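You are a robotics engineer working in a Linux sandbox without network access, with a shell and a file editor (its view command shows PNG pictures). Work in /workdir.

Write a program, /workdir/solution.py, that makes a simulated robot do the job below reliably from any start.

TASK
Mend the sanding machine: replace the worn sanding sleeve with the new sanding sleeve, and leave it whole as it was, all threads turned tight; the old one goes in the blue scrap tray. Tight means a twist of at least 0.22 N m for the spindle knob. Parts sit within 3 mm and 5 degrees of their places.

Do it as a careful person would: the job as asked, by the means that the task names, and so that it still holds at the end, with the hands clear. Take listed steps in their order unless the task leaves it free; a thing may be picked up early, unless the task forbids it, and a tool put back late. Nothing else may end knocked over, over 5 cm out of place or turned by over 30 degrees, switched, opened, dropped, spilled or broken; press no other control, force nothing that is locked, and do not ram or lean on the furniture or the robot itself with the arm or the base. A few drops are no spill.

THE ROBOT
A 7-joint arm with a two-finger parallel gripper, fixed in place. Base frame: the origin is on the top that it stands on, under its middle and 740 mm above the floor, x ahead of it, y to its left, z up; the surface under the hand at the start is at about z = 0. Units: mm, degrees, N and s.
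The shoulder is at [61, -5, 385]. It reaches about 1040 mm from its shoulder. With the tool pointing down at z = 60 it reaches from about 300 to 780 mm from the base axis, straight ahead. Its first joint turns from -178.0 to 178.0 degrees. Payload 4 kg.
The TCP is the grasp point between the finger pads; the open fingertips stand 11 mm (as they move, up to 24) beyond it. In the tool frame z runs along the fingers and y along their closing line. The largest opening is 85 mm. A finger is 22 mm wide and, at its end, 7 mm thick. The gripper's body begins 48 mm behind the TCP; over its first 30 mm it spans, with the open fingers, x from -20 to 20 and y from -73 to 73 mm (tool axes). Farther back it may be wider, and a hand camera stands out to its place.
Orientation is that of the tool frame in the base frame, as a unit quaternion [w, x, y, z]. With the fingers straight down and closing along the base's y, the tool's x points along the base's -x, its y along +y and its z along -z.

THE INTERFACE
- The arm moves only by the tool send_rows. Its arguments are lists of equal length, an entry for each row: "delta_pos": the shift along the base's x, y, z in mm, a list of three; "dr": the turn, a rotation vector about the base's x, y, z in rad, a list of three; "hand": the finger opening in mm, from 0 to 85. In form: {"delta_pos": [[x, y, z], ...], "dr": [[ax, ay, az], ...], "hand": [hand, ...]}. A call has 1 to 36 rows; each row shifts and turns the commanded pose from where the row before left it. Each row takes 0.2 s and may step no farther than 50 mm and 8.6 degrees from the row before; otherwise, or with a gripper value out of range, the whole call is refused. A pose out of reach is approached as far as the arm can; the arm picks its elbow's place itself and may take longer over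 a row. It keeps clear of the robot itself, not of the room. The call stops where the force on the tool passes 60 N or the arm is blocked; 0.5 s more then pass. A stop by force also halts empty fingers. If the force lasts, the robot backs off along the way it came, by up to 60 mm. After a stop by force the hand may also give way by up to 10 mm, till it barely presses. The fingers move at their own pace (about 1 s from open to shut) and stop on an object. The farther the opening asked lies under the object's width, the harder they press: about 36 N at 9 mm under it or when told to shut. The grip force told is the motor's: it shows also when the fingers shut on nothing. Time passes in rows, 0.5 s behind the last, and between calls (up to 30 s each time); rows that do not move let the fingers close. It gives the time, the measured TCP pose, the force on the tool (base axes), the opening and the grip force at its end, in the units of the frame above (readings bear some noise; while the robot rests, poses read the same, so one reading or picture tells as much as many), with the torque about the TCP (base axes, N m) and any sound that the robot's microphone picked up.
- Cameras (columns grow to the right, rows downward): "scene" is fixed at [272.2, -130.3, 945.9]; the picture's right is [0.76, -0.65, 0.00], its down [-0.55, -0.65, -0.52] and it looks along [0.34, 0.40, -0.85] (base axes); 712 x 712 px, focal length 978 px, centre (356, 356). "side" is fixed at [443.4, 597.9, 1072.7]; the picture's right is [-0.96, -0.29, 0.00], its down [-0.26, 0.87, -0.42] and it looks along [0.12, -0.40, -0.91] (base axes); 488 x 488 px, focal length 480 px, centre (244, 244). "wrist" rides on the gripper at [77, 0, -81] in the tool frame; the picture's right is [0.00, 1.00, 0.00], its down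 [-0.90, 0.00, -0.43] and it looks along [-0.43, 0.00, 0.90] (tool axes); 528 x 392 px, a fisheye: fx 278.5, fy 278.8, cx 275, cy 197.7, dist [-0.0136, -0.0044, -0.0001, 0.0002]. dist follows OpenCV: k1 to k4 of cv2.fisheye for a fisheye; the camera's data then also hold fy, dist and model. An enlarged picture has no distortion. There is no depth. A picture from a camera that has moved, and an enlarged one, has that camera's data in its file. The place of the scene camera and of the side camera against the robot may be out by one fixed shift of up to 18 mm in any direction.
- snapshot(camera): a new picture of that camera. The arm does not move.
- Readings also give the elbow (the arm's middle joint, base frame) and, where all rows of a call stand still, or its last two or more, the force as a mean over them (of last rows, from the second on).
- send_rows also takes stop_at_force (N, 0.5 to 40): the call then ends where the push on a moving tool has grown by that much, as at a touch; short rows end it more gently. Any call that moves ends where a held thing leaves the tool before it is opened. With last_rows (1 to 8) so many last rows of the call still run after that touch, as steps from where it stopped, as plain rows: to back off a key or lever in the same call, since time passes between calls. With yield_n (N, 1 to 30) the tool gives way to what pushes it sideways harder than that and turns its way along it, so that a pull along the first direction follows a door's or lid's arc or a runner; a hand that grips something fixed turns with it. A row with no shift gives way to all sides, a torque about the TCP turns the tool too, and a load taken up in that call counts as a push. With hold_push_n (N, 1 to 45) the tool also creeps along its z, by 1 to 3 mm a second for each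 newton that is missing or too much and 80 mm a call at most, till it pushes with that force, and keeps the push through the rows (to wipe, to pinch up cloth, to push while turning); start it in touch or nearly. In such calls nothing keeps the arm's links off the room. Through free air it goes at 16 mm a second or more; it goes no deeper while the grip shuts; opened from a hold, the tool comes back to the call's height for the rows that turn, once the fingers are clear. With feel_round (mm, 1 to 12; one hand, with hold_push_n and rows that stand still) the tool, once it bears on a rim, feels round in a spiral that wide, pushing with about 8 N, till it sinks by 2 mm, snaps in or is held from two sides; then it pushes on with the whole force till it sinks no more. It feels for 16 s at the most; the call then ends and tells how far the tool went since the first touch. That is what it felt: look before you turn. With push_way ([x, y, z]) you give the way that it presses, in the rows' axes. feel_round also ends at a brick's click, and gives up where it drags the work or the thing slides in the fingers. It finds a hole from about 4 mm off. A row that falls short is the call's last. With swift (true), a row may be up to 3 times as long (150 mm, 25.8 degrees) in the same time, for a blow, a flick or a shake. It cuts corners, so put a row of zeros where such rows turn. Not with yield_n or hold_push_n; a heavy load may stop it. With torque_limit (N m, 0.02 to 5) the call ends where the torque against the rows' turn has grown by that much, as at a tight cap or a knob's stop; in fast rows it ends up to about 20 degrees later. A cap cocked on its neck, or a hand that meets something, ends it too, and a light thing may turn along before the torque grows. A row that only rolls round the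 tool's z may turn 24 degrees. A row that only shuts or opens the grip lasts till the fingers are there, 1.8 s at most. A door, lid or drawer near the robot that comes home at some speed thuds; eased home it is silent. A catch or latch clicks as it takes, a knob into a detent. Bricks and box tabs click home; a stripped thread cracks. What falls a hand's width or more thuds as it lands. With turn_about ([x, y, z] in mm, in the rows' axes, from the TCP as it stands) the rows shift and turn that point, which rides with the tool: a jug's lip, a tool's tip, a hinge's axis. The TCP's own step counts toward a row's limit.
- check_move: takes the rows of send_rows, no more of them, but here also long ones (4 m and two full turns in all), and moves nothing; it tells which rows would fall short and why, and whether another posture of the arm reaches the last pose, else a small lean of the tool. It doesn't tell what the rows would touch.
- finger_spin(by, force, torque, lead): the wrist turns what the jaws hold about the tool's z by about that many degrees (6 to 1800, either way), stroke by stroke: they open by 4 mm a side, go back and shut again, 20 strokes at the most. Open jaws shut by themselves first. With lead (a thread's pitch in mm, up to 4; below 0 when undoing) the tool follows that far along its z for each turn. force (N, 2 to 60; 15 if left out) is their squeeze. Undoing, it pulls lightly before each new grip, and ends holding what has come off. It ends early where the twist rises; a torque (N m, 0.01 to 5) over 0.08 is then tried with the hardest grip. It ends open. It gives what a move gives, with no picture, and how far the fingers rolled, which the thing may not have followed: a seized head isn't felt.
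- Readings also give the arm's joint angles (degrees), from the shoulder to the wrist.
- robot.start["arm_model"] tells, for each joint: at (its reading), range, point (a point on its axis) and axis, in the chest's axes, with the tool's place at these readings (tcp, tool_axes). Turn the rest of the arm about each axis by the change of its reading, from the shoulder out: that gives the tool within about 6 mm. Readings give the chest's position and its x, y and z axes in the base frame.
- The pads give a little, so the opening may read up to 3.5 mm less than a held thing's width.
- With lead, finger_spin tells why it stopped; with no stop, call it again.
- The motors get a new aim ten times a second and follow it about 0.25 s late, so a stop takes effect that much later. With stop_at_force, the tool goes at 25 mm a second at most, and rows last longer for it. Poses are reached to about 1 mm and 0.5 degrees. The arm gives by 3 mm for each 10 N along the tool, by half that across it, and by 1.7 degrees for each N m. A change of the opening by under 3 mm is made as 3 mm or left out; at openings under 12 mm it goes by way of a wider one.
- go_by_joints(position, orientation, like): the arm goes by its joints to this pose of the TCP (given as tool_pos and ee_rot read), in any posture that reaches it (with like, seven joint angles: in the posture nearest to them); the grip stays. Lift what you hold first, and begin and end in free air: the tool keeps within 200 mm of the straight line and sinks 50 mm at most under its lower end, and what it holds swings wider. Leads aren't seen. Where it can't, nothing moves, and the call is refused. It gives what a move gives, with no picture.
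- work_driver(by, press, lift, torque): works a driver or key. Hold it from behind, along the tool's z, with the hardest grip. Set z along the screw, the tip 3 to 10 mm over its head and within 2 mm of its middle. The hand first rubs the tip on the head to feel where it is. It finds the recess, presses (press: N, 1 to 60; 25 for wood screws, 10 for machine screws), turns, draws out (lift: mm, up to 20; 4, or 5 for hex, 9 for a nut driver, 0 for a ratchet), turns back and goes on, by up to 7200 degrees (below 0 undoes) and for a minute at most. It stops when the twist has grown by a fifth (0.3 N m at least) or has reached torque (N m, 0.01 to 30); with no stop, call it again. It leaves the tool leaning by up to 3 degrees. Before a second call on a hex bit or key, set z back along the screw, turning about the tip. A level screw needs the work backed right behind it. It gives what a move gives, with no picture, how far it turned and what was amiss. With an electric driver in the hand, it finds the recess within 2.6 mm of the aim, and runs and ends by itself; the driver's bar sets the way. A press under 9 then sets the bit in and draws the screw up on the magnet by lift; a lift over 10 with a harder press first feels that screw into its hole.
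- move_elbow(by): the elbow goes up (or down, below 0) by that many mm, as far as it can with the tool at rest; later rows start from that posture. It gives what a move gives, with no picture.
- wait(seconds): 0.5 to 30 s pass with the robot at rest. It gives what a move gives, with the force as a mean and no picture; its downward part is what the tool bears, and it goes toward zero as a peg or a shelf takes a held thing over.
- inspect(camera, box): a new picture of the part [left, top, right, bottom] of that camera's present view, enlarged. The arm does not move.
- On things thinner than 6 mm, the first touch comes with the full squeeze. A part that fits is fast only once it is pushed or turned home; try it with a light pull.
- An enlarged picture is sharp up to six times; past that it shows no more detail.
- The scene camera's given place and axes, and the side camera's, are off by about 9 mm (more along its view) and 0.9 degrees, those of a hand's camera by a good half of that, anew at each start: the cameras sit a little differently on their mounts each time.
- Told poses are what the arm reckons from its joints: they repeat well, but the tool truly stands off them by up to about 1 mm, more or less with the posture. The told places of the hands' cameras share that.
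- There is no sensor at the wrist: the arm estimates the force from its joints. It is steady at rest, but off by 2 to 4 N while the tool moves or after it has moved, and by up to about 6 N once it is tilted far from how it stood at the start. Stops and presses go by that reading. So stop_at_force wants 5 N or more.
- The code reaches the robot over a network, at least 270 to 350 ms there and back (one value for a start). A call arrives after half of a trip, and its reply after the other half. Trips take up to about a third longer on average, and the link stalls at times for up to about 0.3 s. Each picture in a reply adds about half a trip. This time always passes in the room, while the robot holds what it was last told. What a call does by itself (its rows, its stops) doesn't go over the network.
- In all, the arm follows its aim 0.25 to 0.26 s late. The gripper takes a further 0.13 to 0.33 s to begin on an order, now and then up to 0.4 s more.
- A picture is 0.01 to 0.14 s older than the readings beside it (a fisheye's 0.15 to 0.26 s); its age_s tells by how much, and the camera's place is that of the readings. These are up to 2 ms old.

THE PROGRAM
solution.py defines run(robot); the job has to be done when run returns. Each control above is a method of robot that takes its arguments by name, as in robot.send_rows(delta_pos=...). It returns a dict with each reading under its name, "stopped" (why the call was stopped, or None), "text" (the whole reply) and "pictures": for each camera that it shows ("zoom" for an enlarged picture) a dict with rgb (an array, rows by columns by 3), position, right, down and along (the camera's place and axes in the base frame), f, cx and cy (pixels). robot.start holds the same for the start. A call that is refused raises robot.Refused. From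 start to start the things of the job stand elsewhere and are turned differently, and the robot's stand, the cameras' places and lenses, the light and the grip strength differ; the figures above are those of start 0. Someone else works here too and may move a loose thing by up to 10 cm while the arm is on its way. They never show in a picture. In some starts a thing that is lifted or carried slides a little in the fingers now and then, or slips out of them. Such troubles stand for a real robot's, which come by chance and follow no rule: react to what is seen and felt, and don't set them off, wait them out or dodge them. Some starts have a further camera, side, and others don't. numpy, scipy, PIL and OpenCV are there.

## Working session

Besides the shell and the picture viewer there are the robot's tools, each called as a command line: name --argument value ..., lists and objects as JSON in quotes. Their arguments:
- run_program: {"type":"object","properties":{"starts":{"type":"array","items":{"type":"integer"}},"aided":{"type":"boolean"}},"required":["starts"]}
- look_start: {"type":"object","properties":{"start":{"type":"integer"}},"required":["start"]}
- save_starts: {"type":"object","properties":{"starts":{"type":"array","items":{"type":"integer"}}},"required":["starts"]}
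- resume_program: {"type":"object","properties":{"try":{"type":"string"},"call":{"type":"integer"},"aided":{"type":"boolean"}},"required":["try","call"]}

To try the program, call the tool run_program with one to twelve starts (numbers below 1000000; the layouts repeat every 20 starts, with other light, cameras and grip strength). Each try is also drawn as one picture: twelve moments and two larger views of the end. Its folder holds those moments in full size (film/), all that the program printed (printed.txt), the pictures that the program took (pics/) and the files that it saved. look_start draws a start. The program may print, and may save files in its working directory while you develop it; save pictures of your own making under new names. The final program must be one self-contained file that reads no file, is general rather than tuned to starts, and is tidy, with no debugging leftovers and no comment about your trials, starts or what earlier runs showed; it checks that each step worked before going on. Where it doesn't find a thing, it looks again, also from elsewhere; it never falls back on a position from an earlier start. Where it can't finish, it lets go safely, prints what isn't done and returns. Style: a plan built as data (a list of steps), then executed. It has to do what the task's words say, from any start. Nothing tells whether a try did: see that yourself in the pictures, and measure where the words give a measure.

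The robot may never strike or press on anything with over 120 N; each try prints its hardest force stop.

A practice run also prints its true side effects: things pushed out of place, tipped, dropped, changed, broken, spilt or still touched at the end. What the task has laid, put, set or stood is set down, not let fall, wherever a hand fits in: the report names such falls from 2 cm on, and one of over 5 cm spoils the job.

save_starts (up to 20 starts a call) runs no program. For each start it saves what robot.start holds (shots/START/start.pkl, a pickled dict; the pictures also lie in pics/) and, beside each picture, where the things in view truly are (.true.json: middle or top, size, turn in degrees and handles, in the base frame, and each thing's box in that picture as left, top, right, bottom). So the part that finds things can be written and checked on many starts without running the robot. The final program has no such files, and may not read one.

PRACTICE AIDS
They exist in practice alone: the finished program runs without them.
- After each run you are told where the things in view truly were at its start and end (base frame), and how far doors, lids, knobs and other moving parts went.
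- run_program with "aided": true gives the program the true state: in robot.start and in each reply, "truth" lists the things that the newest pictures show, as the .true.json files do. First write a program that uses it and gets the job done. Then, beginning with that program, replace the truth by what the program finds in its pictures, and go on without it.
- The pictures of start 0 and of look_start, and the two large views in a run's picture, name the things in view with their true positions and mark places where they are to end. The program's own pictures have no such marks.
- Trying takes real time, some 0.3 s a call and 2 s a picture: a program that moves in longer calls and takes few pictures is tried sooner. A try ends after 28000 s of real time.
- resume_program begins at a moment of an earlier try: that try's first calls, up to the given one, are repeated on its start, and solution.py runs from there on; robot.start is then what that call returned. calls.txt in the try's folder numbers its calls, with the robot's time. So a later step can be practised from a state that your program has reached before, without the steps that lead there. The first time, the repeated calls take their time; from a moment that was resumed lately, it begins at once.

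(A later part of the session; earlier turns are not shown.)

```bash
cd /workdir && ls -la src dev && wc -l src/*.py && cat src/_const.py src/a_geom.py
```

```text
dev:
total 116
drwxr-xr-x 2 agent agent 4096 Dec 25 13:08 .
drwxr-xr-x 8 agent agent 4096 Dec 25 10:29 ..
-rw-r--r-- 1 agent agent 4539 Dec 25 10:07 base.py
-rwxr-xr-x 1 agent agent  271 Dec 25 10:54 build.sh
-rw-r--r-- 1 agent agent 1097 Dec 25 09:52 e1.py
-rw-r--r-- 1 agent agent  908 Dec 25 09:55 e2.py
-rw-r--r-- 1 agent agent 1195 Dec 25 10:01 e3.py
-rw-r--r-- 1 agent agent 1892 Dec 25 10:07 e4.py
-rw-r--r-- 1 agent agent 3111 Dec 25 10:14 e5.py
-rw-r--r-- 1 agent agent 2343 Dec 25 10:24 e6.py
-rw-r--r-- 1 agent agent 1194 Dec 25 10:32 e7.py
-rw-r--r-- 1 agent agent 1489 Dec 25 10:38 e8.py
-rw-r--r-- 1 agent agent 1483 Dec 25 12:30 ev.py
-rw-r--r-- 1 agent agent  148 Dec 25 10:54 hdr.py
-rwxr-xr-x 1 agent agent  314 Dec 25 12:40 lg.sh
-rw-r--r-- 1 agent agent 2921 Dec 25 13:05 lib.py
-rw-r--r-- 1 agent agent 3829 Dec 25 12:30 logger.py
-rw-r--r-- 1 agent agent  572 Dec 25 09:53 mont.py
-rw-r--r-- 1 agent agent  390 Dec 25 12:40 offs.py
-rw-r--r-- 1 agent agent 1198 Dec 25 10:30 t1.py
-rw-r--r-- 1 agent agent 1245 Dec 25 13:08 t10.py
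-rw-r--r-- 1 agent agent 1213 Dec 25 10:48 t2.py
-rw-r--r-- 1 agent agent 1822 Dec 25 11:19 t3.py
-rw-r--r-- 1 agent agent 2223 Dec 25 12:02 t4.py
-rw-r--r-- 1 agent agent 2402 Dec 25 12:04 t4b.py
-rw-r--r-- 1 agent agent  974 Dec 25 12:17 t5.py
-rw-r--r-- 1 agent agent  767 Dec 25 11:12 x0.py
-rw-r--r-- 1 agent agent 2743 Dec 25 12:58 xdrop.py

src:
total 80
drwxr-xr-x 2 agent agent  4096 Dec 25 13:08 .
drwxr-xr-x 8 agent agent  4096 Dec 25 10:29 ..
-rw-r--r-- 1 agent agent  1935 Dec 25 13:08 _const.py
-rw-r--r-- 1 agent agent  5222 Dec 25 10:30 a_geom.py
-rw-r--r-- 1 agent agent  9911 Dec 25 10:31 b_vision.py
-rw-r--r-- 1 agent agent  7107 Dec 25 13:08 c_shapes.py
-rw-r--r-- 1 agent agent  8177 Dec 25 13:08 c_tloose.py
-rw-r--r-- 1 agent agent  7308 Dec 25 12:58 d_arm.py
-rw-r--r-- 1 agent agent 22470 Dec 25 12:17 e_job.py
   37 src/_const.py
  150 src/a_geom.py
  207 src/b_vision.py
  138 src/c_shapes.py
  149 src/c_tloose.py
  154 src/d_arm.py
  491 src/e_job.py
 1326 total
# The machine and its parts, in mm; heights are above the bench.
TABLE_Z, TABLE_HALF, THROAT_RADIUS = 84.0, 110.0, 42.0
SLEEVE_SEAT, WASHER_SEAT, KNOB_SEAT, THREAD_TIP, THREAD_PITCH = 86.0, 164.0, 176.0, 190.0, 1.25
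SLEEVE_RADIUS, SLEEVE_LENGTH = 22.0, 76.0
WASHER_RINGS, OVERTURNED_RINGS = ((21.9, 3.2), (7.58, 12.1), (12.26, 12.0)), ((21.9, 11.6), (7.4, 12.0))
INSERT_RADIUS, INSERT_HEIGHT, KNOB_MEAN_RADIUS, KNOB_LOBE = 5.75, 21.6, 18.8, 1.7
KNOB_TOP = KNOB_SEAT + INSERT_HEIGHT
TRAY_HALF, TRAY_RIM, TRAY_FLOOR = (63.0, 78.0), 35.0, 4.0

# Twist in N m. The job asks for 0.22; the reading is noisy, so the knob gets a good margin.
SEATING_TWIST, FINAL_TWIST, LEAST_TWIST = 0.30, 0.48, 0.33

# The wrist turns this far to either side of the arm's direction, in degrees.
SWING = 150.0

# grip: the TCP's height over the part's foot; width: the opening that is read with the part held;
# squeeze and clear: the openings asked for to hold it and to pass round it.
Part = namedtuple("Part", "name height grip width squeeze clear rims")
KNOB = Part("spindle knob", 22.0, 27.0, 35.3, 20.0, 54.0,
            ((5.87, 21.57, -180, 180, 0), (4.13, 21.5, -180, 180, 0), (18.6, 21.5, 130, 230, 1.9),
             (17.8, 9.8, -35, 35, 1.7)))
WASHER = Part("clamping washer", 12.0, 29.0, 25.0, 10.0, 46.0,
              ((12.26, 12.0, -180, 180, 0), (7.58, 12.1, -180, 180, 0), (22.1, 3.0, -50, 50, 0),
               (21.15, 3.6, -50, 50, 0)))
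NEW = Part("new sleeve", SLEEVE_LENGTH, 65.0, 42.5, None, 64.0,
           ((18.91, 74.94, -75, 75, 0), (19.37, 76.53, 100, 260, 0), (20.74, 76.43, 100, 260, 0),
            (21.48, -0.89, -65, 65, 0)))
WORN = NEW._replace(name="worn sleeve")

# Where a part is: the middle of its underside, its own upward axis and, for the knob, a lobe's azimuth.
Place = namedtuple("Place", "foot axis turn", defaults=(None,))


class Setback(Exception):
    """A step did not work out; it may be tried again."""


# ---------------------------------------------------------------- geometry

UP = np.array([0.0, 0.0, 1.0])


def unit(v):
    v = np.asarray(v, float)
    return v / np.maximum(np.linalg.norm(v, axis=-1, keepdims=True), 1e-9)


def towards(degrees):
    """Level unit vector with this azimuth."""
    a = np.radians(degrees)
    return np.array([np.cos(a), np.sin(a), 0.0])


def azimuth(v):
    return float(np.degrees(np.arctan2(v[1], v[0])))


def wrap(degrees, period=360.0):
    return (degrees + period / 2) % period - period / 2


def at_height(p, z):
    return np.array([p[0], p[1], z], float)


def level_gap(a, b):
    return float(np.hypot(a[0] - b[0], a[1] - b[1]))


def angle_between(a, b):
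    return float(np.degrees(np.arccos(np.clip(unit(a) @ unit(b), -1, 1))))


def about_vertical(degrees):
    return Rotation.from_euler("z", degrees, degrees=True)


def attitude(heading, lean=0.0):
    """Fingers down, the camera's side facing `heading`, the fingertips swung that way by `lean`."""
    return about_vertical(heading) * Rotation.from_euler("y", -lean, degrees=True) \
        * Rotation.from_euler("x", 180, degrees=True)


def heading_of(rot):
    return azimuth(np.cross(UP, rot.apply([0, 1, 0])))


def square_to(axis):
    """Two unit vectors square to `axis` and to each other."""
    a = unit(np.cross([0, 1, 0] if abs(axis[1]) < 0.9 else [1, 0, 0], axis))
    return a, np.cross(axis, a)


def circle(centre, radius, axis=UP, count=72):
    a, b = square_to(axis)
    t = np.linspace(0, 2 * np.pi, count, endpoint=False)[:, None]
    return np.asarray(centre, float) + radius * (np.cos(t) * a + np.sin(t) * b)


class Frame:
    """A position and an orientation."""

    def __init__(self, pos, rot):
        self.pos, self.rot = np.array(pos, float), rot

    def __mul__(self, other):
        return Frame(self.out(other.pos), self.rot * other.rot)

    def inverse(self):
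        return Frame(-self.rot.inv().apply(self.pos), self.rot.inv())

    def out(self, points):
        return np.asarray(points, float) @ self.rot.as_matrix().T + self.pos

    def into(self, points):
        return (np.asarray(points, float) - self.pos) @ self.rot.as_matrix()


def camera_frame(picture):
    axes = np.column_stack([picture[k] for k in ("right", "down", "along")])
    return Frame(picture["position"], Rotation.from_matrix(axes))


def tool_frame(reading):
    w, x, y, z = reading["ee_rot"]
    return Frame(reading["tool_pos"], Rotation.from_quat([x, y, z, w]))


class View:
    """A picture with the place and the lens of its camera."""

    def __init__(self, picture, fix=None):
        self.rgb = np.asarray(picture["rgb"], np.float32)
        self.told = camera_frame(picture)
        self.frame = self.told * fix if fix else self.told
        self.focal = np.array([picture["f"], picture.get("fy", picture["f"])], float)
        self.middle = np.array([picture["cx"], picture["cy"]], float) - 0.5
        self.fisheye = picture.get("model") == "fisheye"
        self.dist = picture.get("dist")

    def _bend(self, theta):
        return theta * (1 + sum(k * theta ** (2 * i + 2) for i, k in enumerate(self.dist)))

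    def project(self, points, frame=None):
        p = (frame or self.frame).into(points)
        if self.fisheye:
            off = np.maximum(np.linalg.norm(p[..., :2], axis=-1, keepdims=True), 1e-9)
            theta = np.minimum(np.arctan2(off, p[..., 2:]), 1.6)
            return self.middle + self.focal * p[..., :2] * self._bend(theta) / off
        return self.middle + self.focal * p[..., :2] / np.maximum(p[..., 2:], 1e-3)

    def rays(self, pixels):
        q = (np.asarray(pixels, float) - self.middle) / self.focal
        if self.fisheye:
            bent = np.maximum(np.linalg.norm(q, axis=-1, keepdims=True), 1e-9)
            theta = bent
            for _ in range(5):
                theta = theta + bent - self._bend(theta)
            local = np.concatenate([q / bent * np.sin(theta), np.cos(theta)], -1)
        else:
            local = unit(np.concatenate([q, np.ones_like(q[..., :1])], -1))
        return local @ self.frame.rot.as_matrix().T

    def on_level(self, pixels, z):
        """Where the rays of these pixels meet the height z."""
        d = self.rays(pixels)
        return self.frame.pos + d * (z - self.frame.pos[2]) / np.minimum(d[..., 2:], -1e-3)

    def pixels_per_mm(self, point):
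        local = self.frame.into(point)
        return self.focal[0] / (np.linalg.norm(local) if self.fisheye else max(local[2], 1.0))

    def shows(self, pixels, margin=2):
        h, w = self.rgb.shape[:2]
        u, v = pixels[..., 0], pixels[..., 1]
        return (u >= margin) & (v >= margin) & (u <= w - 1 - margin) & (v <= h - 1 - margin)

    def sample(self, pixels, image=None):
        image = self.rgb if image is None else image
        flat = np.asarray(pixels, float).reshape(-1, 2)
        where = [flat[:, 1], flat[:, 0]]
        layers = image[..., None] if image.ndim == 2 else image
        values = np.stack([ndimage.map_coordinates(layers[..., c], where, order=1, mode="nearest")
                           for c in range(layers.shape[2])], -1)
        return values.reshape(pixels.shape[:-1] + image.shape[2:])
```

```bash
cd /workdir && cat src/b_vision.py src/c_shapes.py
```

```text
# ------------------------------------------------------------------ vision

def balanced(view):
    """The picture with its colour cast taken out, judged by its grey parts."""
    pixels = view.rgb[::3, ::3].reshape(-1, 3) + 1
    level = pixels.mean(1)
    grey = (np.ptp(pixels, axis=1) < 0.3 * level) & (level > 50) & (level < 235)
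    if grey.sum() < 200:
        return view.rgb
    return view.rgb / np.median(pixels[grey] / level[grey, None], axis=0).astype(np.float32)


def tint(view, name):
    """How red, blue or brassy each pixel is, whatever its brightness."""
    r, g, b = np.moveaxis(cv2.GaussianBlur(balanced(view), (0, 0), 0.8), -1, 0)
    excess = {"red": r - g - np.maximum(g - b, 0) * 1.5,
              "blue": b - r,
              "brass": np.minimum(r, 1.3 * g) - b}[name]
    return excess / (r + g + b + 25)


def shade(view, blur=0.8):
    """The logarithm of each pixel's brightness."""
    return np.log(cv2.GaussianBlur(view.rgb.mean(2), (0, 0), blur) + 12)


def blobs(mask, least=6):
    """The outlines of a mask's patches, the largest first."""
    found, _ = cv2.findContours(mask.astype(np.uint8), cv2.RETR_EXTERNAL, cv2.CHAIN_APPROX_NONE)
    found = sorted((c for c in found if cv2.contourArea(c) >= least), key=cv2.contourArea, reverse=True)
    return [c[:, 0].astype(float) for c in found]


def level_grid(centre, half, step):
    ticks = np.arange(-half, half + step / 2, step)
    x, y = np.meshgrid(ticks, ticks, indexing="ij")
    return np.stack([x, y, np.zeros_like(x)], -1) + centre


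def seek_edges(view, image, points, outward, reach, sign=0):
    """The strongest edge within `reach` mm of each point along `outward`: pixels and heights of step.

    With sign 1 the image has to rise outwards, with -1 to fall, with 0 either."""
    start = view.project(points)
    across = view.project(points + 0.1 * outward) - start
    span = max(3, int(reach * view.pixels_per_mm(points.mean(0))))
    offsets = np.arange(-span - 2, span + 2.01, 0.5)
    across = unit(across)
    track = start[:, None] + offsets[None, :, None] * across[:, None]
    values = view.sample(track, image)
    rise = values[:, 8:] - values[:, :-8]
    rise = rise * sign if sign else np.abs(rise)
    slope = ndimage.gaussian_filter1d(values, 2.0, axis=1, order=1)[:, 4:-4]
    slope = slope * sign if sign else np.abs(slope)
    best = np.clip(slope.argmax(1), 1, slope.shape[1] - 2)
    row = np.arange(len(points))
    before, peak, after = (slope[row, best + k] for k in (-1, 0, 1))
    shift = np.clip(0.5 * (after - before) / np.maximum(2 * peak - before - after, 1e-9), -1, 1)
    pixels = start + (offsets[best + 4] + 0.5 * shift)[:, None] * across
    return pixels, np.where(view.shows(pixels, 4), rise[row, best], 0.0)


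def off_circle(view, pixels, centre, radius, axis=UP, frame=None):
    """How far outside a circle the pixels lie, in mm within its plane."""
    eye, d = view.frame.pos, view.rays(pixels)
    if frame is not None:
        eye, d = frame.pos, (frame.rot * view.frame.rot.inv()).apply(d)
    hits = eye + d * (((centre - eye) @ axis) / (d @ axis))[:, None]
    return np.linalg.norm(hits - centre, axis=1) - radius


def robust_fit(residuals, start, scale):
    return optimize.least_squares(residuals, start, loss="cauchy", f_scale=scale, max_nfev=60).x


def fit_circle(view, image, centre, radius, sign, step, reaches, axis=UP, free_depth=False):
    """Pulls a circle onto the picture's edges: its centre, its edge pixels and their share of the round."""
    a, b = square_to(axis)
    basis = np.array([a, b, axis] if free_depth else [a, b])
    centre = np.array(centre, float)
    for reach in reaches:
        points = circle(centre, radius, axis)
        pixels, height = seek_edges(view, image, points, unit(points - centre), reach, sign)
        pixels = pixels[height > step]
        if len(pixels) < 10:
            return centre, pixels, 0.0
        move = robust_fit(lambda m: off_circle(view, pixels, centre + m @ basis, radius, axis),
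                          np.zeros(len(basis)), reach / 5)
        centre = centre + move @ basis
    near = np.abs(off_circle(view, pixels, centre, radius, axis)) < max(0.3, 1.2 / view.pixels_per_mm(centre))
    return centre, pixels[near], near.sum() / len(points)


def ring_scores(view, grid):
    """How much each grid point looks like the middle of the dark throat ring in the machine's table."""
    image = shade(view)
    score = np.zeros(grid.shape[:-1])
    for way in circle([0, 0, 0], 1.0, count=20):
        inner, outer = (view.project(grid + r * way) for r in (THROAT_RADIUS - 4, THROAT_RADIUS + 4))
        contrast = view.sample(outer, image) - view.sample(inner, image)
        score += np.clip(contrast, -0.2, 0.4) * view.shows(outer)
    return score / (20 * 0.4)


def find_machine(view):
    """The foot of the spindle in a wide view: a throat ring with the brass of the knob above it."""
    h, w = view.rgb.shape[:2]
    grid = level_grid(view.on_level(np.array([w / 2, h / 2]), TABLE_Z), 420, 4.0)
    score = ring_scores(view, grid)
    brass, dark = tint(view, "brass"), shade(view)
    best, best_score = None, 0.0
    for i, j in np.argwhere((score == ndimage.maximum_filter(score, 9)) & (score > 0.45)):
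        near = level_grid(at_height(grid[i, j], KNOB_TOP), 9, 1.0).reshape(-1, 3)
        gold = view.sample(view.project(near), brass)
        top = near[gold.argmax()]
        knob = np.median(view.sample(view.project(circle(top, 13)), dark))
        table = np.median(view.sample(view.project(circle(grid[i, j], 60)), dark))
        if gold.max() > 0.07 and table - knob > 0.25 and score[i, j] + gold.max() > best_score:
            best, best_score = grid[i, j], score[i, j] + gold.max()
    return best


def find_throat(view, guess, within):
    """The throat ring's centre and edge pixels, or None."""
    grid = level_grid(at_height(guess, TABLE_Z), within, 1.5).reshape(-1, 3)
    start = grid[ring_scores(view, grid).argmax()]
    centre, pixels, share = fit_circle(view, shade(view), start, THROAT_RADIUS, 1, 0.12, (4, 1.5), UP, True)
    return (centre, pixels) if share > 0.35 else None


def find_inserts(view, z, axis=UP, free_depth=False):
    """The brass inserts at about this height: each one's centre and edge pixels."""
    brass, dark = tint(view, "brass"), shade(view)
    found = []
    for outline in blobs(cv2.morphologyEx((brass > 0.17).astype(np.uint8), cv2.MORPH_CLOSE, np.ones((3, 3))))[:12]:
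        hull = cv2.convexHull(outline.astype(np.float32))[:, 0]
        middle, radius = cv2.minEnclosingCircle(view.on_level(hull, z)[:, :2].astype(np.float32))
        if not 0.65 * INSERT_RADIUS < radius < 1.5 * INSERT_RADIUS:
            continue
        start = at_height(middle, z)
        if free_depth:
            start = view.frame.pos + (start - view.frame.pos) * INSERT_RADIUS / radius
        centre, pixels, share = fit_circle(view, view.rgb[..., 0] - view.rgb[..., 2], start, INSERT_RADIUS,
                                           -1, 12, (1.2, 0.6), axis, free_depth)
        around = view.project(circle(centre, 12, axis))
        if share > 0.6 and np.median(view.sample(around, brass)) < 0.08 \
                and np.median(view.sample(around, dark)) < np.log(150):
            found.append((centre, pixels))
    return found


def knob_outline(top, turn, inset=0.0, count=120):
    angle = np.linspace(0, 2 * np.pi, count, endpoint=False)
    radius = KNOB_MEAN_RADIUS + KNOB_LOBE * np.cos(6 * (angle - np.radians(turn))) - inset
    return top + radius[:, None] * np.column_stack([np.cos(angle), np.sin(angle), np.zeros(count)])


def knob_turn(view, top):
    """The azimuth of one of the six lobes of an upright knob."""
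    image = shade(view)
    turns = np.arange(0, 60, 0.5)
    scores = []
    for turn in turns:
        inner, outer = (view.sample(view.project(knob_outline(top - 1.5 * UP, turn, inset)), image)
                        for inset in (0.9, -0.9))
        scores.append(np.clip(np.abs(outer - inner), 0, 0.4).mean())
    return float(turns[ndimage.gaussian_filter1d(np.array(scores), 4, mode="wrap").argmax()])


def table_turn(view, spindle):
    """The azimuth of one side of the machine's square table."""
    image = shade(view)
    along = np.linspace(-80, 80, 33)[:, None]
    turns = np.arange(0, 90, 0.5)
    scores = np.zeros(len(turns))
    for i, turn in enumerate(turns):
        for side in turn + np.arange(0, 360, 90):
            edge = at_height(spindle, TABLE_Z) + TABLE_HALF * towards(side) + along * towards(side + 90)
            inner, outer = (view.sample(view.project(edge + d * towards(side)), image) for d in (-3, 3))
            scores[i] += np.clip(np.abs(inner - outer), 0, 0.2).mean()
    return float(turns[ndimage.gaussian_filter1d(scores, 2, mode="wrap").argmax()])


def calibrate(sightings, spindle):
    """Solves for the hand camera's mounting error and the spindle's place.

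    Each sighting is a view with the edge pixels of the throat ring and of the knob's insert."""
    def unpack(x):
        return Frame(x[:3], Rotation.from_rotvec(x[3:6], degrees=True)), np.array([x[6], x[7], x[8]])

    def residuals(x):
        fix, foot = unpack(x)
        out = [x[:3] / 5, x[3:6] / 0.7, [x[8] / 1.0], x[9:] / 0.25]
        for (view, throat, insert), slack in zip(sightings, x[9:].reshape(-1, 3)):
            frame = view.told * fix
            frame.pos += slack
            for pixels, z, radius in ((throat, TABLE_Z, THROAT_RADIUS), (insert, KNOB_TOP, INSERT_RADIUS)):
                off = off_circle(view, pixels, foot + z * UP, radius, frame=frame)
                out.append(off / (0.04 * np.sqrt(len(pixels))))
        return np.concatenate(out)

    start = np.zeros(9 + 3 * len(sightings))
    start[6:8] = spindle[:2]
    x = optimize.least_squares(residuals, start, loss="soft_l1", f_scale=2.0).x
    return *unpack(x), float(np.abs(x[9:]).max())


def outside_hull(view, pixels, points):
    """How far the pixels lie outside the outline of a convex body with these corner points, in mm."""
    middle = points.mean(0) - view.frame.pos
    look = unit(middle)
    across = np.array(square_to(look)).T
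    flat = [(d @ across) / (d @ look)[:, None] for d in (view.rays(pixels), points - view.frame.pos)]
    corners = flat[1][cv2.convexHull(flat[1].astype(np.float32), returnPoints=False)[:, 0]]
    normals = unit((np.roll(corners, -1, 0) - corners) @ [[0, -1], [1, 0]])
    blur = (1.4 if view.fisheye else 0.8) / view.focal[0]
    return ((flat[0] @ normals.T - (corners * normals).sum(1)).max(1) + blur) * np.linalg.norm(middle)


def fit_outline(view, pixels, body, start, scales, prior=None):
    """Fits body(x), a convex body, to an outline that may be partly hidden.

    Gives x and the share of the outline that it explains."""
    pixels = pixels[view.shows(pixels, 3)]
    pixels = pixels[::max(1, len(pixels) // 200)]
    x = start = np.array(start, float)
    if len(pixels) < 12:
        return x, 0.0
    for scale in scales:
        def residuals(x):
            off = outside_hull(view, pixels, body(x)) / scale
            soft = np.where(off > 0, np.sqrt(2 * np.sqrt(1 + off ** 2) - 2), -np.sqrt(np.log1p(off ** 2) + 1e-12))
            return soft if prior is None else np.concatenate([soft, (x - start) / prior])
        x = optimize.least_squares(residuals, x, max_nfev=30).x
    return x, float(np.mean(np.abs(outside_hull(view, pixels, body(x))) < 2 * scales[-1]))


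def tray_corners(middle, turn):
    round_off = 10.0
    u, v = (np.array(TRAY_HALF) - round_off)[:, None] * [towards(turn), towards(turn + 90)]
    return np.vstack([circle(at_height(middle + i * u + j * v, z), round_off, count=12)
                      for i in (-1, 1) for j in (-1, 1) for z in (0, TRAY_RIM)])


def blue_outlines(view):
    blue = (tint(view, "blue") > 0.13).astype(np.uint8)
    return blobs(cv2.morphologyEx(blue, cv2.MORPH_OPEN, np.ones((3, 3))), 60)


def find_tray(view):
    """The blue tray's middle and turn, or None."""
    outlines = blue_outlines(view)
    if not outlines:
        return None
    first = view.on_level(outlines[0], TRAY_RIM).mean(0)
    outline = np.vstack([o for o in outlines if level_gap(view.on_level(o, TRAY_RIM).mean(0), first) < 150])
    middle, size, turn = cv2.minAreaRect(view.on_level(outline, TRAY_RIM)[:, :2].astype(np.float32))
    if max(size) < 110 or min(size) < 60 or max(size) > 260:
        return None
    x, share = max((fit_outline(view, outline, lambda x: tray_corners(at_height(x, 0), x[2]),
                                [*middle, turn + quarter], (5, 2)) for quarter in (0, 90)), key=lambda f: f[1])
    return (at_height(x, 0), x[2]) if share > 0.35 else None


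class Edges:
    """Rates how plainly a picture shows edges along given curves."""

    def __init__(self, view, near, blur):
        blur = max(0.7, blur * view.pixels_per_mm(near))
        image, level = (cv2.GaussianBlur(view.rgb, (0, 0), k * blur) for k in (1, 5))
        self.view = view
        self.slopes = [cv2.Sobel(image, cv2.CV_32F, *order) * blur / (3 * level + 60) for order in ((1, 0), (0, 1))]

    def rate(self, points, tangents):
        """The evidence, up to 1, for each curve. The last axis but one runs along the curves."""
        pixels = self.view.project(points)
        way = unit(self.view.project(points + 0.1 * tangents) - pixels).reshape(-1, points.shape[-2], 2)
        where = pixels.reshape(way.shape).astype(np.float32)
        gx, gy = (np.concatenate([cv2.remap(slope, where[i:i + 30000], None, cv2.INTER_LINEAR)
                                  for i in range(0, len(where), 30000)]) for slope in self.slopes)
        across = np.linalg.norm(gx * way[..., 1:] - gy * way[..., :1], axis=-1)
        along = np.linalg.norm(gx * way[..., :1] + gy * way[..., 1:], axis=-1)
        excess = across - 1.5 * along
        return np.maximum(excess / (np.abs(excess) + 0.12), -0.2).mean(-1).reshape(points.shape[:-2])


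def rim_points(rims):
    """Points and tangents on rims (radius, height, first and last azimuth, lobe), in the part's own frame."""
    def curve(shift):
        pieces = []
        for radius, height, first, last, lobe in rims:
            t = np.radians(np.linspace(first, last, 24, endpoint=False) + (last - first) / 48) + shift
            r = radius + lobe * np.cos(6 * t)
            pieces.append(np.column_stack([r * np.cos(t), r * np.sin(t), np.full(len(t), height)]))
        return np.vstack(pieces)
    return curve(0), unit(curve(1e-3) - curve(0))


def wall_points(radius, eye, heights):
    """Points and tangents on the two lines along which an upright tube's outline runs, seen from `eye`."""
    spread = np.degrees(np.arccos(min(radius / np.hypot(*eye[:2]), 1)))
    points = np.array([radius * towards(azimuth(eye) + side * spread) + h * UP for side in (-1, 1) for h in heights])
    return points, np.tile(UP, (len(points), 1))


def fit_held(view, part, tool, in_hand):
    """Finds a held part by its edges, near the place `in_hand` in the tool's frame: its place there and the evidence."""
    side = unit(np.cross(in_hand.axis, [1, 0, 0]))
    own = np.column_stack([np.cross(side, in_hand.axis), side, in_hand.axis])
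    points, tangents = rim_points(part.rims)
    if part.height == SLEEVE_LENGTH:
        eye = (tool.into(view.frame.pos) - in_hand.foot) @ own
        walls = wall_points(SLEEVE_RADIUS - 0.5, eye, np.linspace(3, 45, 24))
        points, tangents = np.vstack([points, walls[0]]), np.vstack([tangents, walls[1]])
    pivot = part.height * UP
    start = in_hand.foot + own @ pivot
    ray = unit(start - tool.into(view.frame.pos))
    basis = np.array([np.cross([0, 1, 0], ray), [0, 1, 0], ray])

    def poses(x):
        turn = Rotation.from_rotvec(np.column_stack([x[:, 4], x[:, 3], 0 * x[:, 3]]), degrees=True).as_matrix() @ own
        return start + x[:, :3] @ basis - turn @ pivot, turn

    def rate(edges, x):
        feet, turn = poses(x)
        turn = np.swapaxes(tool.rot.as_matrix() @ turn, 1, 2)
        doubt = 2e-4 * np.abs(x).sum(1) + 0.012 * np.minimum(np.abs(x[:, 2]), 2.5)
        return edges.rate(tool.out(feet)[:, None] + points @ turn, tangents @ turn) - doubt

    grid = np.array(np.meshgrid(np.arange(-12, 12.1, 0.75), (-0.8, 0, 0.8), np.arange(-12, 12.1, 4),
                                np.arange(-20, 20.1, 4), 0)).reshape(5, -1).T
    coarse, fine = (Edges(view, tool.out(start), blur) for blur in (0.5, 0.15))
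    steps = np.vstack([np.zeros(5), np.diag([0.3, 0.3, 1.5, 1.5, 0.7])])
    fits = []
    for x in grid[np.argsort(-rate(coarse, grid))[:4]]:
        for edges in (coarse, fine):
            best = optimize.minimize(lambda x: -rate(edges, x[None])[0], x, method="Nelder-Mead",
                                     options={"initial_simplex": x + steps, "xatol": 0.03, "fatol": 1e-3})
            x = best.x
        fits.append(best)
    best = min(fits, key=lambda fit: fit.fun)
    feet, turn = poses(best.x[None])
    return Place(feet[0], turn[0][:, 2]), float(-best.fun)
```

```bash
cd /workdir && cat src/c_tloose.py src/d_arm.py
```

```text
# ------------------------------------------------------------- loose parts
# Each finder takes a view, a point on a floor and a radius round that point. It lists (score, place).

def cylinder(radius, low, high, middle=(0, 0, 0), count=16):
    return np.vstack([circle(np.add(middle, z * UP), radius, count=count) for z in (low, high)])


def tube(middle, axis):
    return np.vstack([circle(middle + end * SLEEVE_LENGTH / 2 * axis, SLEEVE_RADIUS, axis, 48) for end in (-1, 1)])


KNOB_PIECES = [cylinder(10, 0, 8), cylinder(17.1, 8, 22)] + [
    np.vstack([cylinder(7, 8, 22, end * 13.5 * towards(lobe), 12) for end in (-1, 1)]) for lobe in (30, 90, 150)]


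def from_above(view, centre, half):
    """The view redrawn as if its camera looked straight down, with one pixel to the mm at the centre's height."""
    pixels = view.project(level_grid(centre, half, 1.0))
    rgb = view.sample(pixels, cv2.GaussianBlur(view.rgb, (0, 0), max(0.3, 0.4 * view.pixels_per_mm(centre))))
    rgb[~view.shows(pixels)] = np.median(view.rgb, axis=(0, 1))
    offset = view.frame.pos - centre
    return View({"rgb": rgb, "position": view.frame.pos, "right": [0, 1, 0], "down": [1, 0, 0], "along": -UP,
                 "f": offset[2], "cx": half + 0.5 + offset[1], "cy": half + 0.5 + offset[0]})


def peaks(image, spacing, least, most):
    """The highest local maxima, as rows of indices."""
    found = np.argwhere((image == ndimage.maximum_filter(image, spacing)) & (image > least))
    return found[np.argsort(-image[tuple(found.T)])[:most]]


def match_resting(chart, evidence, part, pieces, poses, spot, marks=None):
    """Slides the part's silhouette over the evidence near a spot, in each pose (tilt, azimuth) it may rest in.

    `marks` is evidence for the knob's brass insert. Gives the best score and place."""
    half, slide = int(part.height / 2) + 34, 12
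    corner = np.round(chart.project(spot + part.height / 2 * UP)).astype(int) - half
    size, middle = (2 * (half + slide) + 1,) * 2, (corner + half).astype(float).tolist()
    evidence = cv2.getRectSubPix(evidence, size, middle)
    marks = None if marks is None else cv2.getRectSubPix(marks, size, middle)

    def drawn(frame, convex_pieces):
        mask = np.zeros((2 * half + 1,) * 2, np.float32)
        for piece in convex_pieces:
            pixels = np.round(8 * (chart.project(frame.out(piece)) - corner)).astype(np.int32)
            cv2.fillConvexPoly(mask, cv2.convexHull(pixels), 1.0, shift=3)
        return mask

    def matched(image, mask, margin):
        band = cv2.dilate(mask, cv2.getStructuringElement(cv2.MORPH_ELLIPSE, (2 * margin + 1,) * 2)) - mask
        return cv2.matchTemplate(image, mask / max(mask.sum(), 1) - band / max(band.sum(), 1), cv2.TM_CCORR)

    fits = []
    for tilt, turn in poses:
        rot = about_vertical(turn) * Rotation.from_euler("y", tilt, degrees=True)
        lowest = rot.apply(np.vstack(pieces))[:, 2].min()
        frame = Frame(spot - at_height(rot.apply(part.height / 2 * UP), lowest), rot)
        scores = matched(evidence, drawn(frame, pieces), 5)
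        facing = rot.apply(UP) @ unit(chart.frame.pos - spot)
        if marks is not None and abs(facing) > 0.25:
            face = part.height * (facing > 0)
            scores = scores + 0.5 * matched(marks, drawn(frame, [cylinder(INSERT_RADIUS, face, face)]), 3)
        best = np.unravel_index(scores.argmax(), scores.shape)
        fits.append((float(scores[best]), Place(frame.pos + [*np.subtract(best, slide), 0], rot.apply(UP), turn + 30)))
    return max(fits, key=lambda fit: fit[0])


def seeds(chart, evidence, centre, within, size):
    """Spots on the floor under the patches of evidence that have about this size."""
    patches = cv2.GaussianBlur(evidence, (0, 0), size / 4) - cv2.GaussianBlur(evidence, (0, 0), size)
    spots = [at_height(chart.on_level(pixel[::-1], centre[2] + size / 2), centre[2])
             for pixel in peaks(patches, int(size / 2), 0.15, 16)]
    return [spot for spot in spots if level_gap(spot, centre) < within + 10]


def find_knobs(view, centre, within):
    chart = from_above(view, centre + 12 * UP, int(within) + 50)
    level = shade(chart, 0.5)
    around = ndimage.percentile_filter(level[::8, ::8], 70, size=11)
    dark = np.clip((cv2.resize(around, level.shape) - level - 0.25) / 0.45, 0, 1)
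    brass = np.clip((tint(chart, "brass") - 0.06) / 0.08, 0, 1)
    poses = [(tilt, turn) for tilt, last in ((0, 60), (48, 360), (90, 360), (180, 60)) for turn in range(0, last, 10)]
    found = []
    for spot in seeds(chart, dark, centre, within, 36):
        score, place = match_resting(chart, np.maximum(dark, brass), KNOB, KNOB_PIECES, poses, spot, brass)
        if score > 0.5:
            for top, _ in find_inserts(view, centre[2] + INSERT_HEIGHT) if abs(place.axis[2]) > 0.99 else ():
                if level_gap(top, place.foot) < 4:
                    place = Place(at_height(top, place.foot[2]), place.axis,
                                  knob_turn(view, top) if place.axis[2] > 0 else place.turn)
            found.append((score, place))
    return found


def find_worn_sleeves(view, centre, within):
    chart = from_above(view, centre + 30 * UP, int(within) + 80)
    level = shade(chart, 1.0)
    ripple = cv2.GaussianBlur(np.minimum(np.abs(level - cv2.medianBlur(level, 5)) * 0 + np.abs(level - shade(chart, 4.0)), 0.08), (0, 0), 3)
    streaks = np.clip((ripple - 0.025) / 0.025, 0, 1)
    poses = [(0, 0)] + [(90, turn) for turn in range(0, 180, 6)]
    fits = [match_resting(chart, streaks, WORN, [cylinder(SLEEVE_RADIUS, 0, SLEEVE_LENGTH)], poses, spot)
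            for spot in seeds(chart, streaks, centre, within, 50)]
    return [(score, place._replace(turn=None)) for score, place in fits if score > 0.4]


def find_new_sleeves(view, centre, within):
    red = cv2.morphologyEx((tint(view, "red") > 0.11).astype(np.uint8), cv2.MORPH_CLOSE, np.ones((3, 3)))
    found = []
    for outline in blobs(red, 40)[:6]:
        flat = view.on_level(outline, centre[2] + SLEEVE_RADIUS)[:, :2]
        start = (flat.min(0) + flat.max(0)) / 2
        if level_gap(start, centre) > within + 40:
            continue
        scales = (3, max(0.35, 0.7 / view.pixels_per_mm(at_height(start, centre[2]))))
        z = centre[2] + SLEEVE_LENGTH / 2
        x, share = fit_outline(view, outline, lambda x: tube(at_height(x, z), UP), start, scales)
        fits = [(share, Place(at_height(x, centre[2]), UP))]
        if share < 0.85:
            z = centre[2] + SLEEVE_RADIUS
            turn = azimuth(np.linalg.svd(flat - flat.mean(0), full_matrices=False)[2][0])
            x, share = fit_outline(view, outline, lambda x: tube(at_height(x, z), towards(x[2])), [*start, turn], scales)
            fits.append((share - 0.05, Place(at_height(x, z) - SLEEVE_LENGTH / 2 * towards(x[2]), towards(x[2]))))
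        found.append(max(fits, key=lambda fit: fit[0]))
    return [fit for fit in found if fit[0] > 0.5]


def ring_evidence(edges, feet, rings):
    """How plainly each of the rings (radius, height) shows over each of the feet."""
    curves = [rim_points([(radius, height, -180, 180, 0)]) for radius, height in rings]
    return np.stack([edges.rate(feet[..., None, :] + points, tangents) for points, tangents in curves], -1)


def find_washers(view, centre, within):
    coarse, fine = (Edges(view, centre, blur) for blur in (0.8, 0.2))
    grid = level_grid(centre, within, 1.5)
    found = []
    for axis, rings in ((UP, WASHER_RINGS), (-UP, OVERTURNED_RINGS)):
        for i, j in peaks(ring_evidence(coarse, grid, rings[:2]).mean(-1), 15, 0.3, 5):
            near = level_grid(grid[i, j], 1.4, 0.2).reshape(-1, 3)
            foot = near[ring_evidence(fine, near, rings).mean(-1).argmax()]
            evidence = ring_evidence(fine, foot[None], rings)[0]
            if evidence.min() > 0.25 and all(level_gap(foot, place.foot) > 10 for _, place in found):
                found.append((float(evidence.mean()), Place(foot + WASHER.height * (axis[2] < 0) * UP, axis)))
    return [fit for fit in found if fit[0] > 0.45]


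FINDERS = {KNOB: find_knobs, WASHER: find_washers, NEW: find_new_sleeves, WORN: find_worn_sleeves}
# --------------------------------------------------------------------- arm

def reach_margin(pos, rot):
    """How far, in mm, the wrist stays inside the shell that the elbow can span."""
    wrist = pos - 310 * rot.apply(UP)
    span = np.hypot(np.hypot(wrist[0], wrist[1]) - 61, wrist[2] - 385)
    return min(span - 255, 722 - span)


def swing_of(pos, rot):
    return wrap(heading_of(rot) - azimuth(pos))


def lean_of(axis):
    """The lean that makes this axis, given in the tool's frame, stand upright."""
    return float(np.degrees(np.arctan2(axis[0], -axis[2])))


def hand_points(opening):
    """Points on the outside of the hand, in the tool's frame."""
    half = opening / 2
    boxes = [((-11, 11), (half, half + 9), (-12, 5, 22)), ((-14, 14), (half, half + 28), (-45, -30, -15)),
             ((-20, 20), (0, 36, 73), (-78, -48)), ((-65, 0, 45), (0, 42), (-150, -85)),
             ((62, 84, 106), (0, 18), (-115, -72)), ((-50, 30, 112), (0, 58), (-200, -150))]
    return np.array([[x, side * y, z] for xs, ys, zs in boxes for x in xs for y in ys for z in zs
                     for side in (-1, 1)], float)


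class Arm:
    """Moves by absolute poses, keeps track of the commanded one and takes hand camera pictures."""

    def __init__(self, robot):
        self.robot = robot
        self.reading = robot.start
        self.aim = tool_frame(robot.start)
        self.asked = 85.0
        self.lens = robot.start["pictures"]["wrist"]
        self.mount = self.aim.inverse() * camera_frame(self.lens)
        self.fix = Frame([0, 0, 0], Rotation.identity())

    @property
    def pos(self):
        return np.array(self.reading["tool_pos"], float)

    @property
    def opening(self):
        return self.reading["opening"]

    @property
    def twist(self):
        return self.reading["moment"][2]

    @property
    def swing(self):
        return swing_of(self.aim.pos, self.aim.rot)

    def follow(self, frames, openings=None, **options):
        """Sends one row for each frame. Tells whether the call was stopped."""
        openings = openings or [self.asked] * len(frames)
        for first in range(0, len(frames), 36):
            path, hands = [self.aim] + frames[first:first + 36], openings[first:first + 36]
            steps = list(zip(path, path[1:]))
            self.reading = self.robot.send_rows(
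                delta_pos=[(b.pos - a.pos).tolist() for a, b in steps],
                dr=[(b.rot * a.rot.inv()).as_rotvec().tolist() for a, b in steps],
                hand=[float(h) for h in hands], **options)
            self.aim, self.asked = path[-1], hands[-1]
            if why := self.reading["stopped"]:
                self.aim = self._nearest(steps) if "row's line" in why else tool_frame(self.reading)
                if "left the tool" in why:
                    raise Setback("the part slipped out of the fingers")
                return True
        return False

    def _nearest(self, steps):
        """A stop leaves the commanded pose on the rows' line, as far along as the tool got."""
        tool, options = tool_frame(self.reading), []
        for a, b in steps:
            shift, turn = b.pos - a.pos, (b.rot * a.rot.inv()).as_rotvec()
            way = np.concatenate([shift, 100 * turn])
            got = np.concatenate([tool.pos - a.pos, 100 * (tool.rot * a.rot.inv()).as_rotvec()])
            t = np.clip(got @ way / max(way @ way, 1e-9), 0, 1)
            options.append((np.linalg.norm(got - t * way), Frame(a.pos + t * shift, Rotation.from_rotvec(t * turn) * a.rot)))
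        return min(options, key=lambda option: option[0])[1]

    def path(self, pos, rot=None, step=45.0):
        """A straight way to the pose, on which the wrist does not pass through its stop."""
        start, rot = self.aim, self.aim.rot if rot is None else rot
        turn = swing_of(pos, rot) - swing_of(start.pos, start.rot) + wrap(azimuth(pos) - azimuth(start.pos))
        if abs(wrap(turn)) < 15 and level_gap(pos, start.pos) < 30:
            turn = wrap(turn)
        tilt = (start.rot.inv() * about_vertical(-turn) * rot).as_rotvec()
        count = int(np.ceil(max(np.linalg.norm(pos - start.pos) / step,
                                (abs(turn) + np.degrees(np.linalg.norm(tilt))) / 8.4, 1)))
        return [Frame(start.pos + t * (pos - start.pos),
                      about_vertical(t * turn) * start.rot * Rotation.from_rotvec(t * tilt))
                for t in np.arange(1, count + 1) / count]

    def move(self, pos, rot=None, opening=None, step=45.0):
        """A move through free air."""
        frames = self.path(pos, rot, step)
        stopped = self.follow(frames, None if opening is None else [opening] * len(frames))
        if stopped or np.linalg.norm(self.pos - pos) > 12:
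            raise Setback(f"the arm did not get to its pose ({self.reading['stopped'] or 'out of reach'})")
        self.aim = Frame((self.aim.pos + self.pos) / 2, self.aim.rot)

    def shift(self, by, step=45.0):
        return self.follow(self.path(self.aim.pos + by, step=step))

    def rise_to(self, z, step=45.0):
        if self.aim.pos[2] < z - 1:
            self.move(at_height(self.aim.pos, z), step=step)

    def feel(self, by, force=7.0, step=2.0):
        """A slow shift that ends at a touch. Tells whether there was one."""
        return self.follow(self.path(self.aim.pos + by, step=step), stop_at_force=force)

    def rolled(self, degrees, rise=0.0, start=None):
        """Frames that roll the hand about the vertical."""
        start, count = start or self.aim, max(1, int(np.ceil(abs(degrees) / 23.5)))
        return [Frame(start.pos + t * rise * UP, about_vertical(t * degrees) * start.rot)
                for t in np.arange(1, count + 1) / count]

    def grip(self, opening):
        self.follow([self.aim], [opening])

    def jump(self, pos, rot):
        """Goes by the joints, into the posture with the elbow up and the wrist in mid range."""
        x, y, z, w = rot.as_quat().tolist()
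        try:
            self.reading = self.robot.go_by_joints(position=pos.tolist(), orientation=[w, x, y, z],
                                                   like=[azimuth(pos), 10, 0, 95, 0, 55, 0])
        except self.robot.Refused:
            self.move(pos, rot)
            return
        self.aim = tool_frame(self.reading) if self.reading["stopped"] else Frame(pos, rot)

    def look(self, points=None, margin=10):
        """The hand camera's view, enlarged on the given points if there are any."""
        if points is not None:
            whole = View(self.lens)
            pixels = whole.project(points, tool_frame(self.reading) * self.mount * self.fix)
            size = np.array(whole.rgb.shape[1::-1])
            half = float(np.clip(np.ptp(pixels, axis=0).max() / 2 + margin, 44, size.min() / 2))
            middle = np.clip((pixels.min(0) + pixels.max(0)) / 2, half, size - half)
            box = [int(v) for v in (*(middle - half), *(middle + half))]
            return View(self.robot.inspect(camera="wrist", box=box)["pictures"]["zoom"], self.fix)
        return View(self.robot.snapshot(camera="wrist")["pictures"]["wrist"], self.fix)

    def tool_in(self, view):
        """The tool's frame when this hand camera picture was taken."""
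        return view.told * self.mount.inverse()
```

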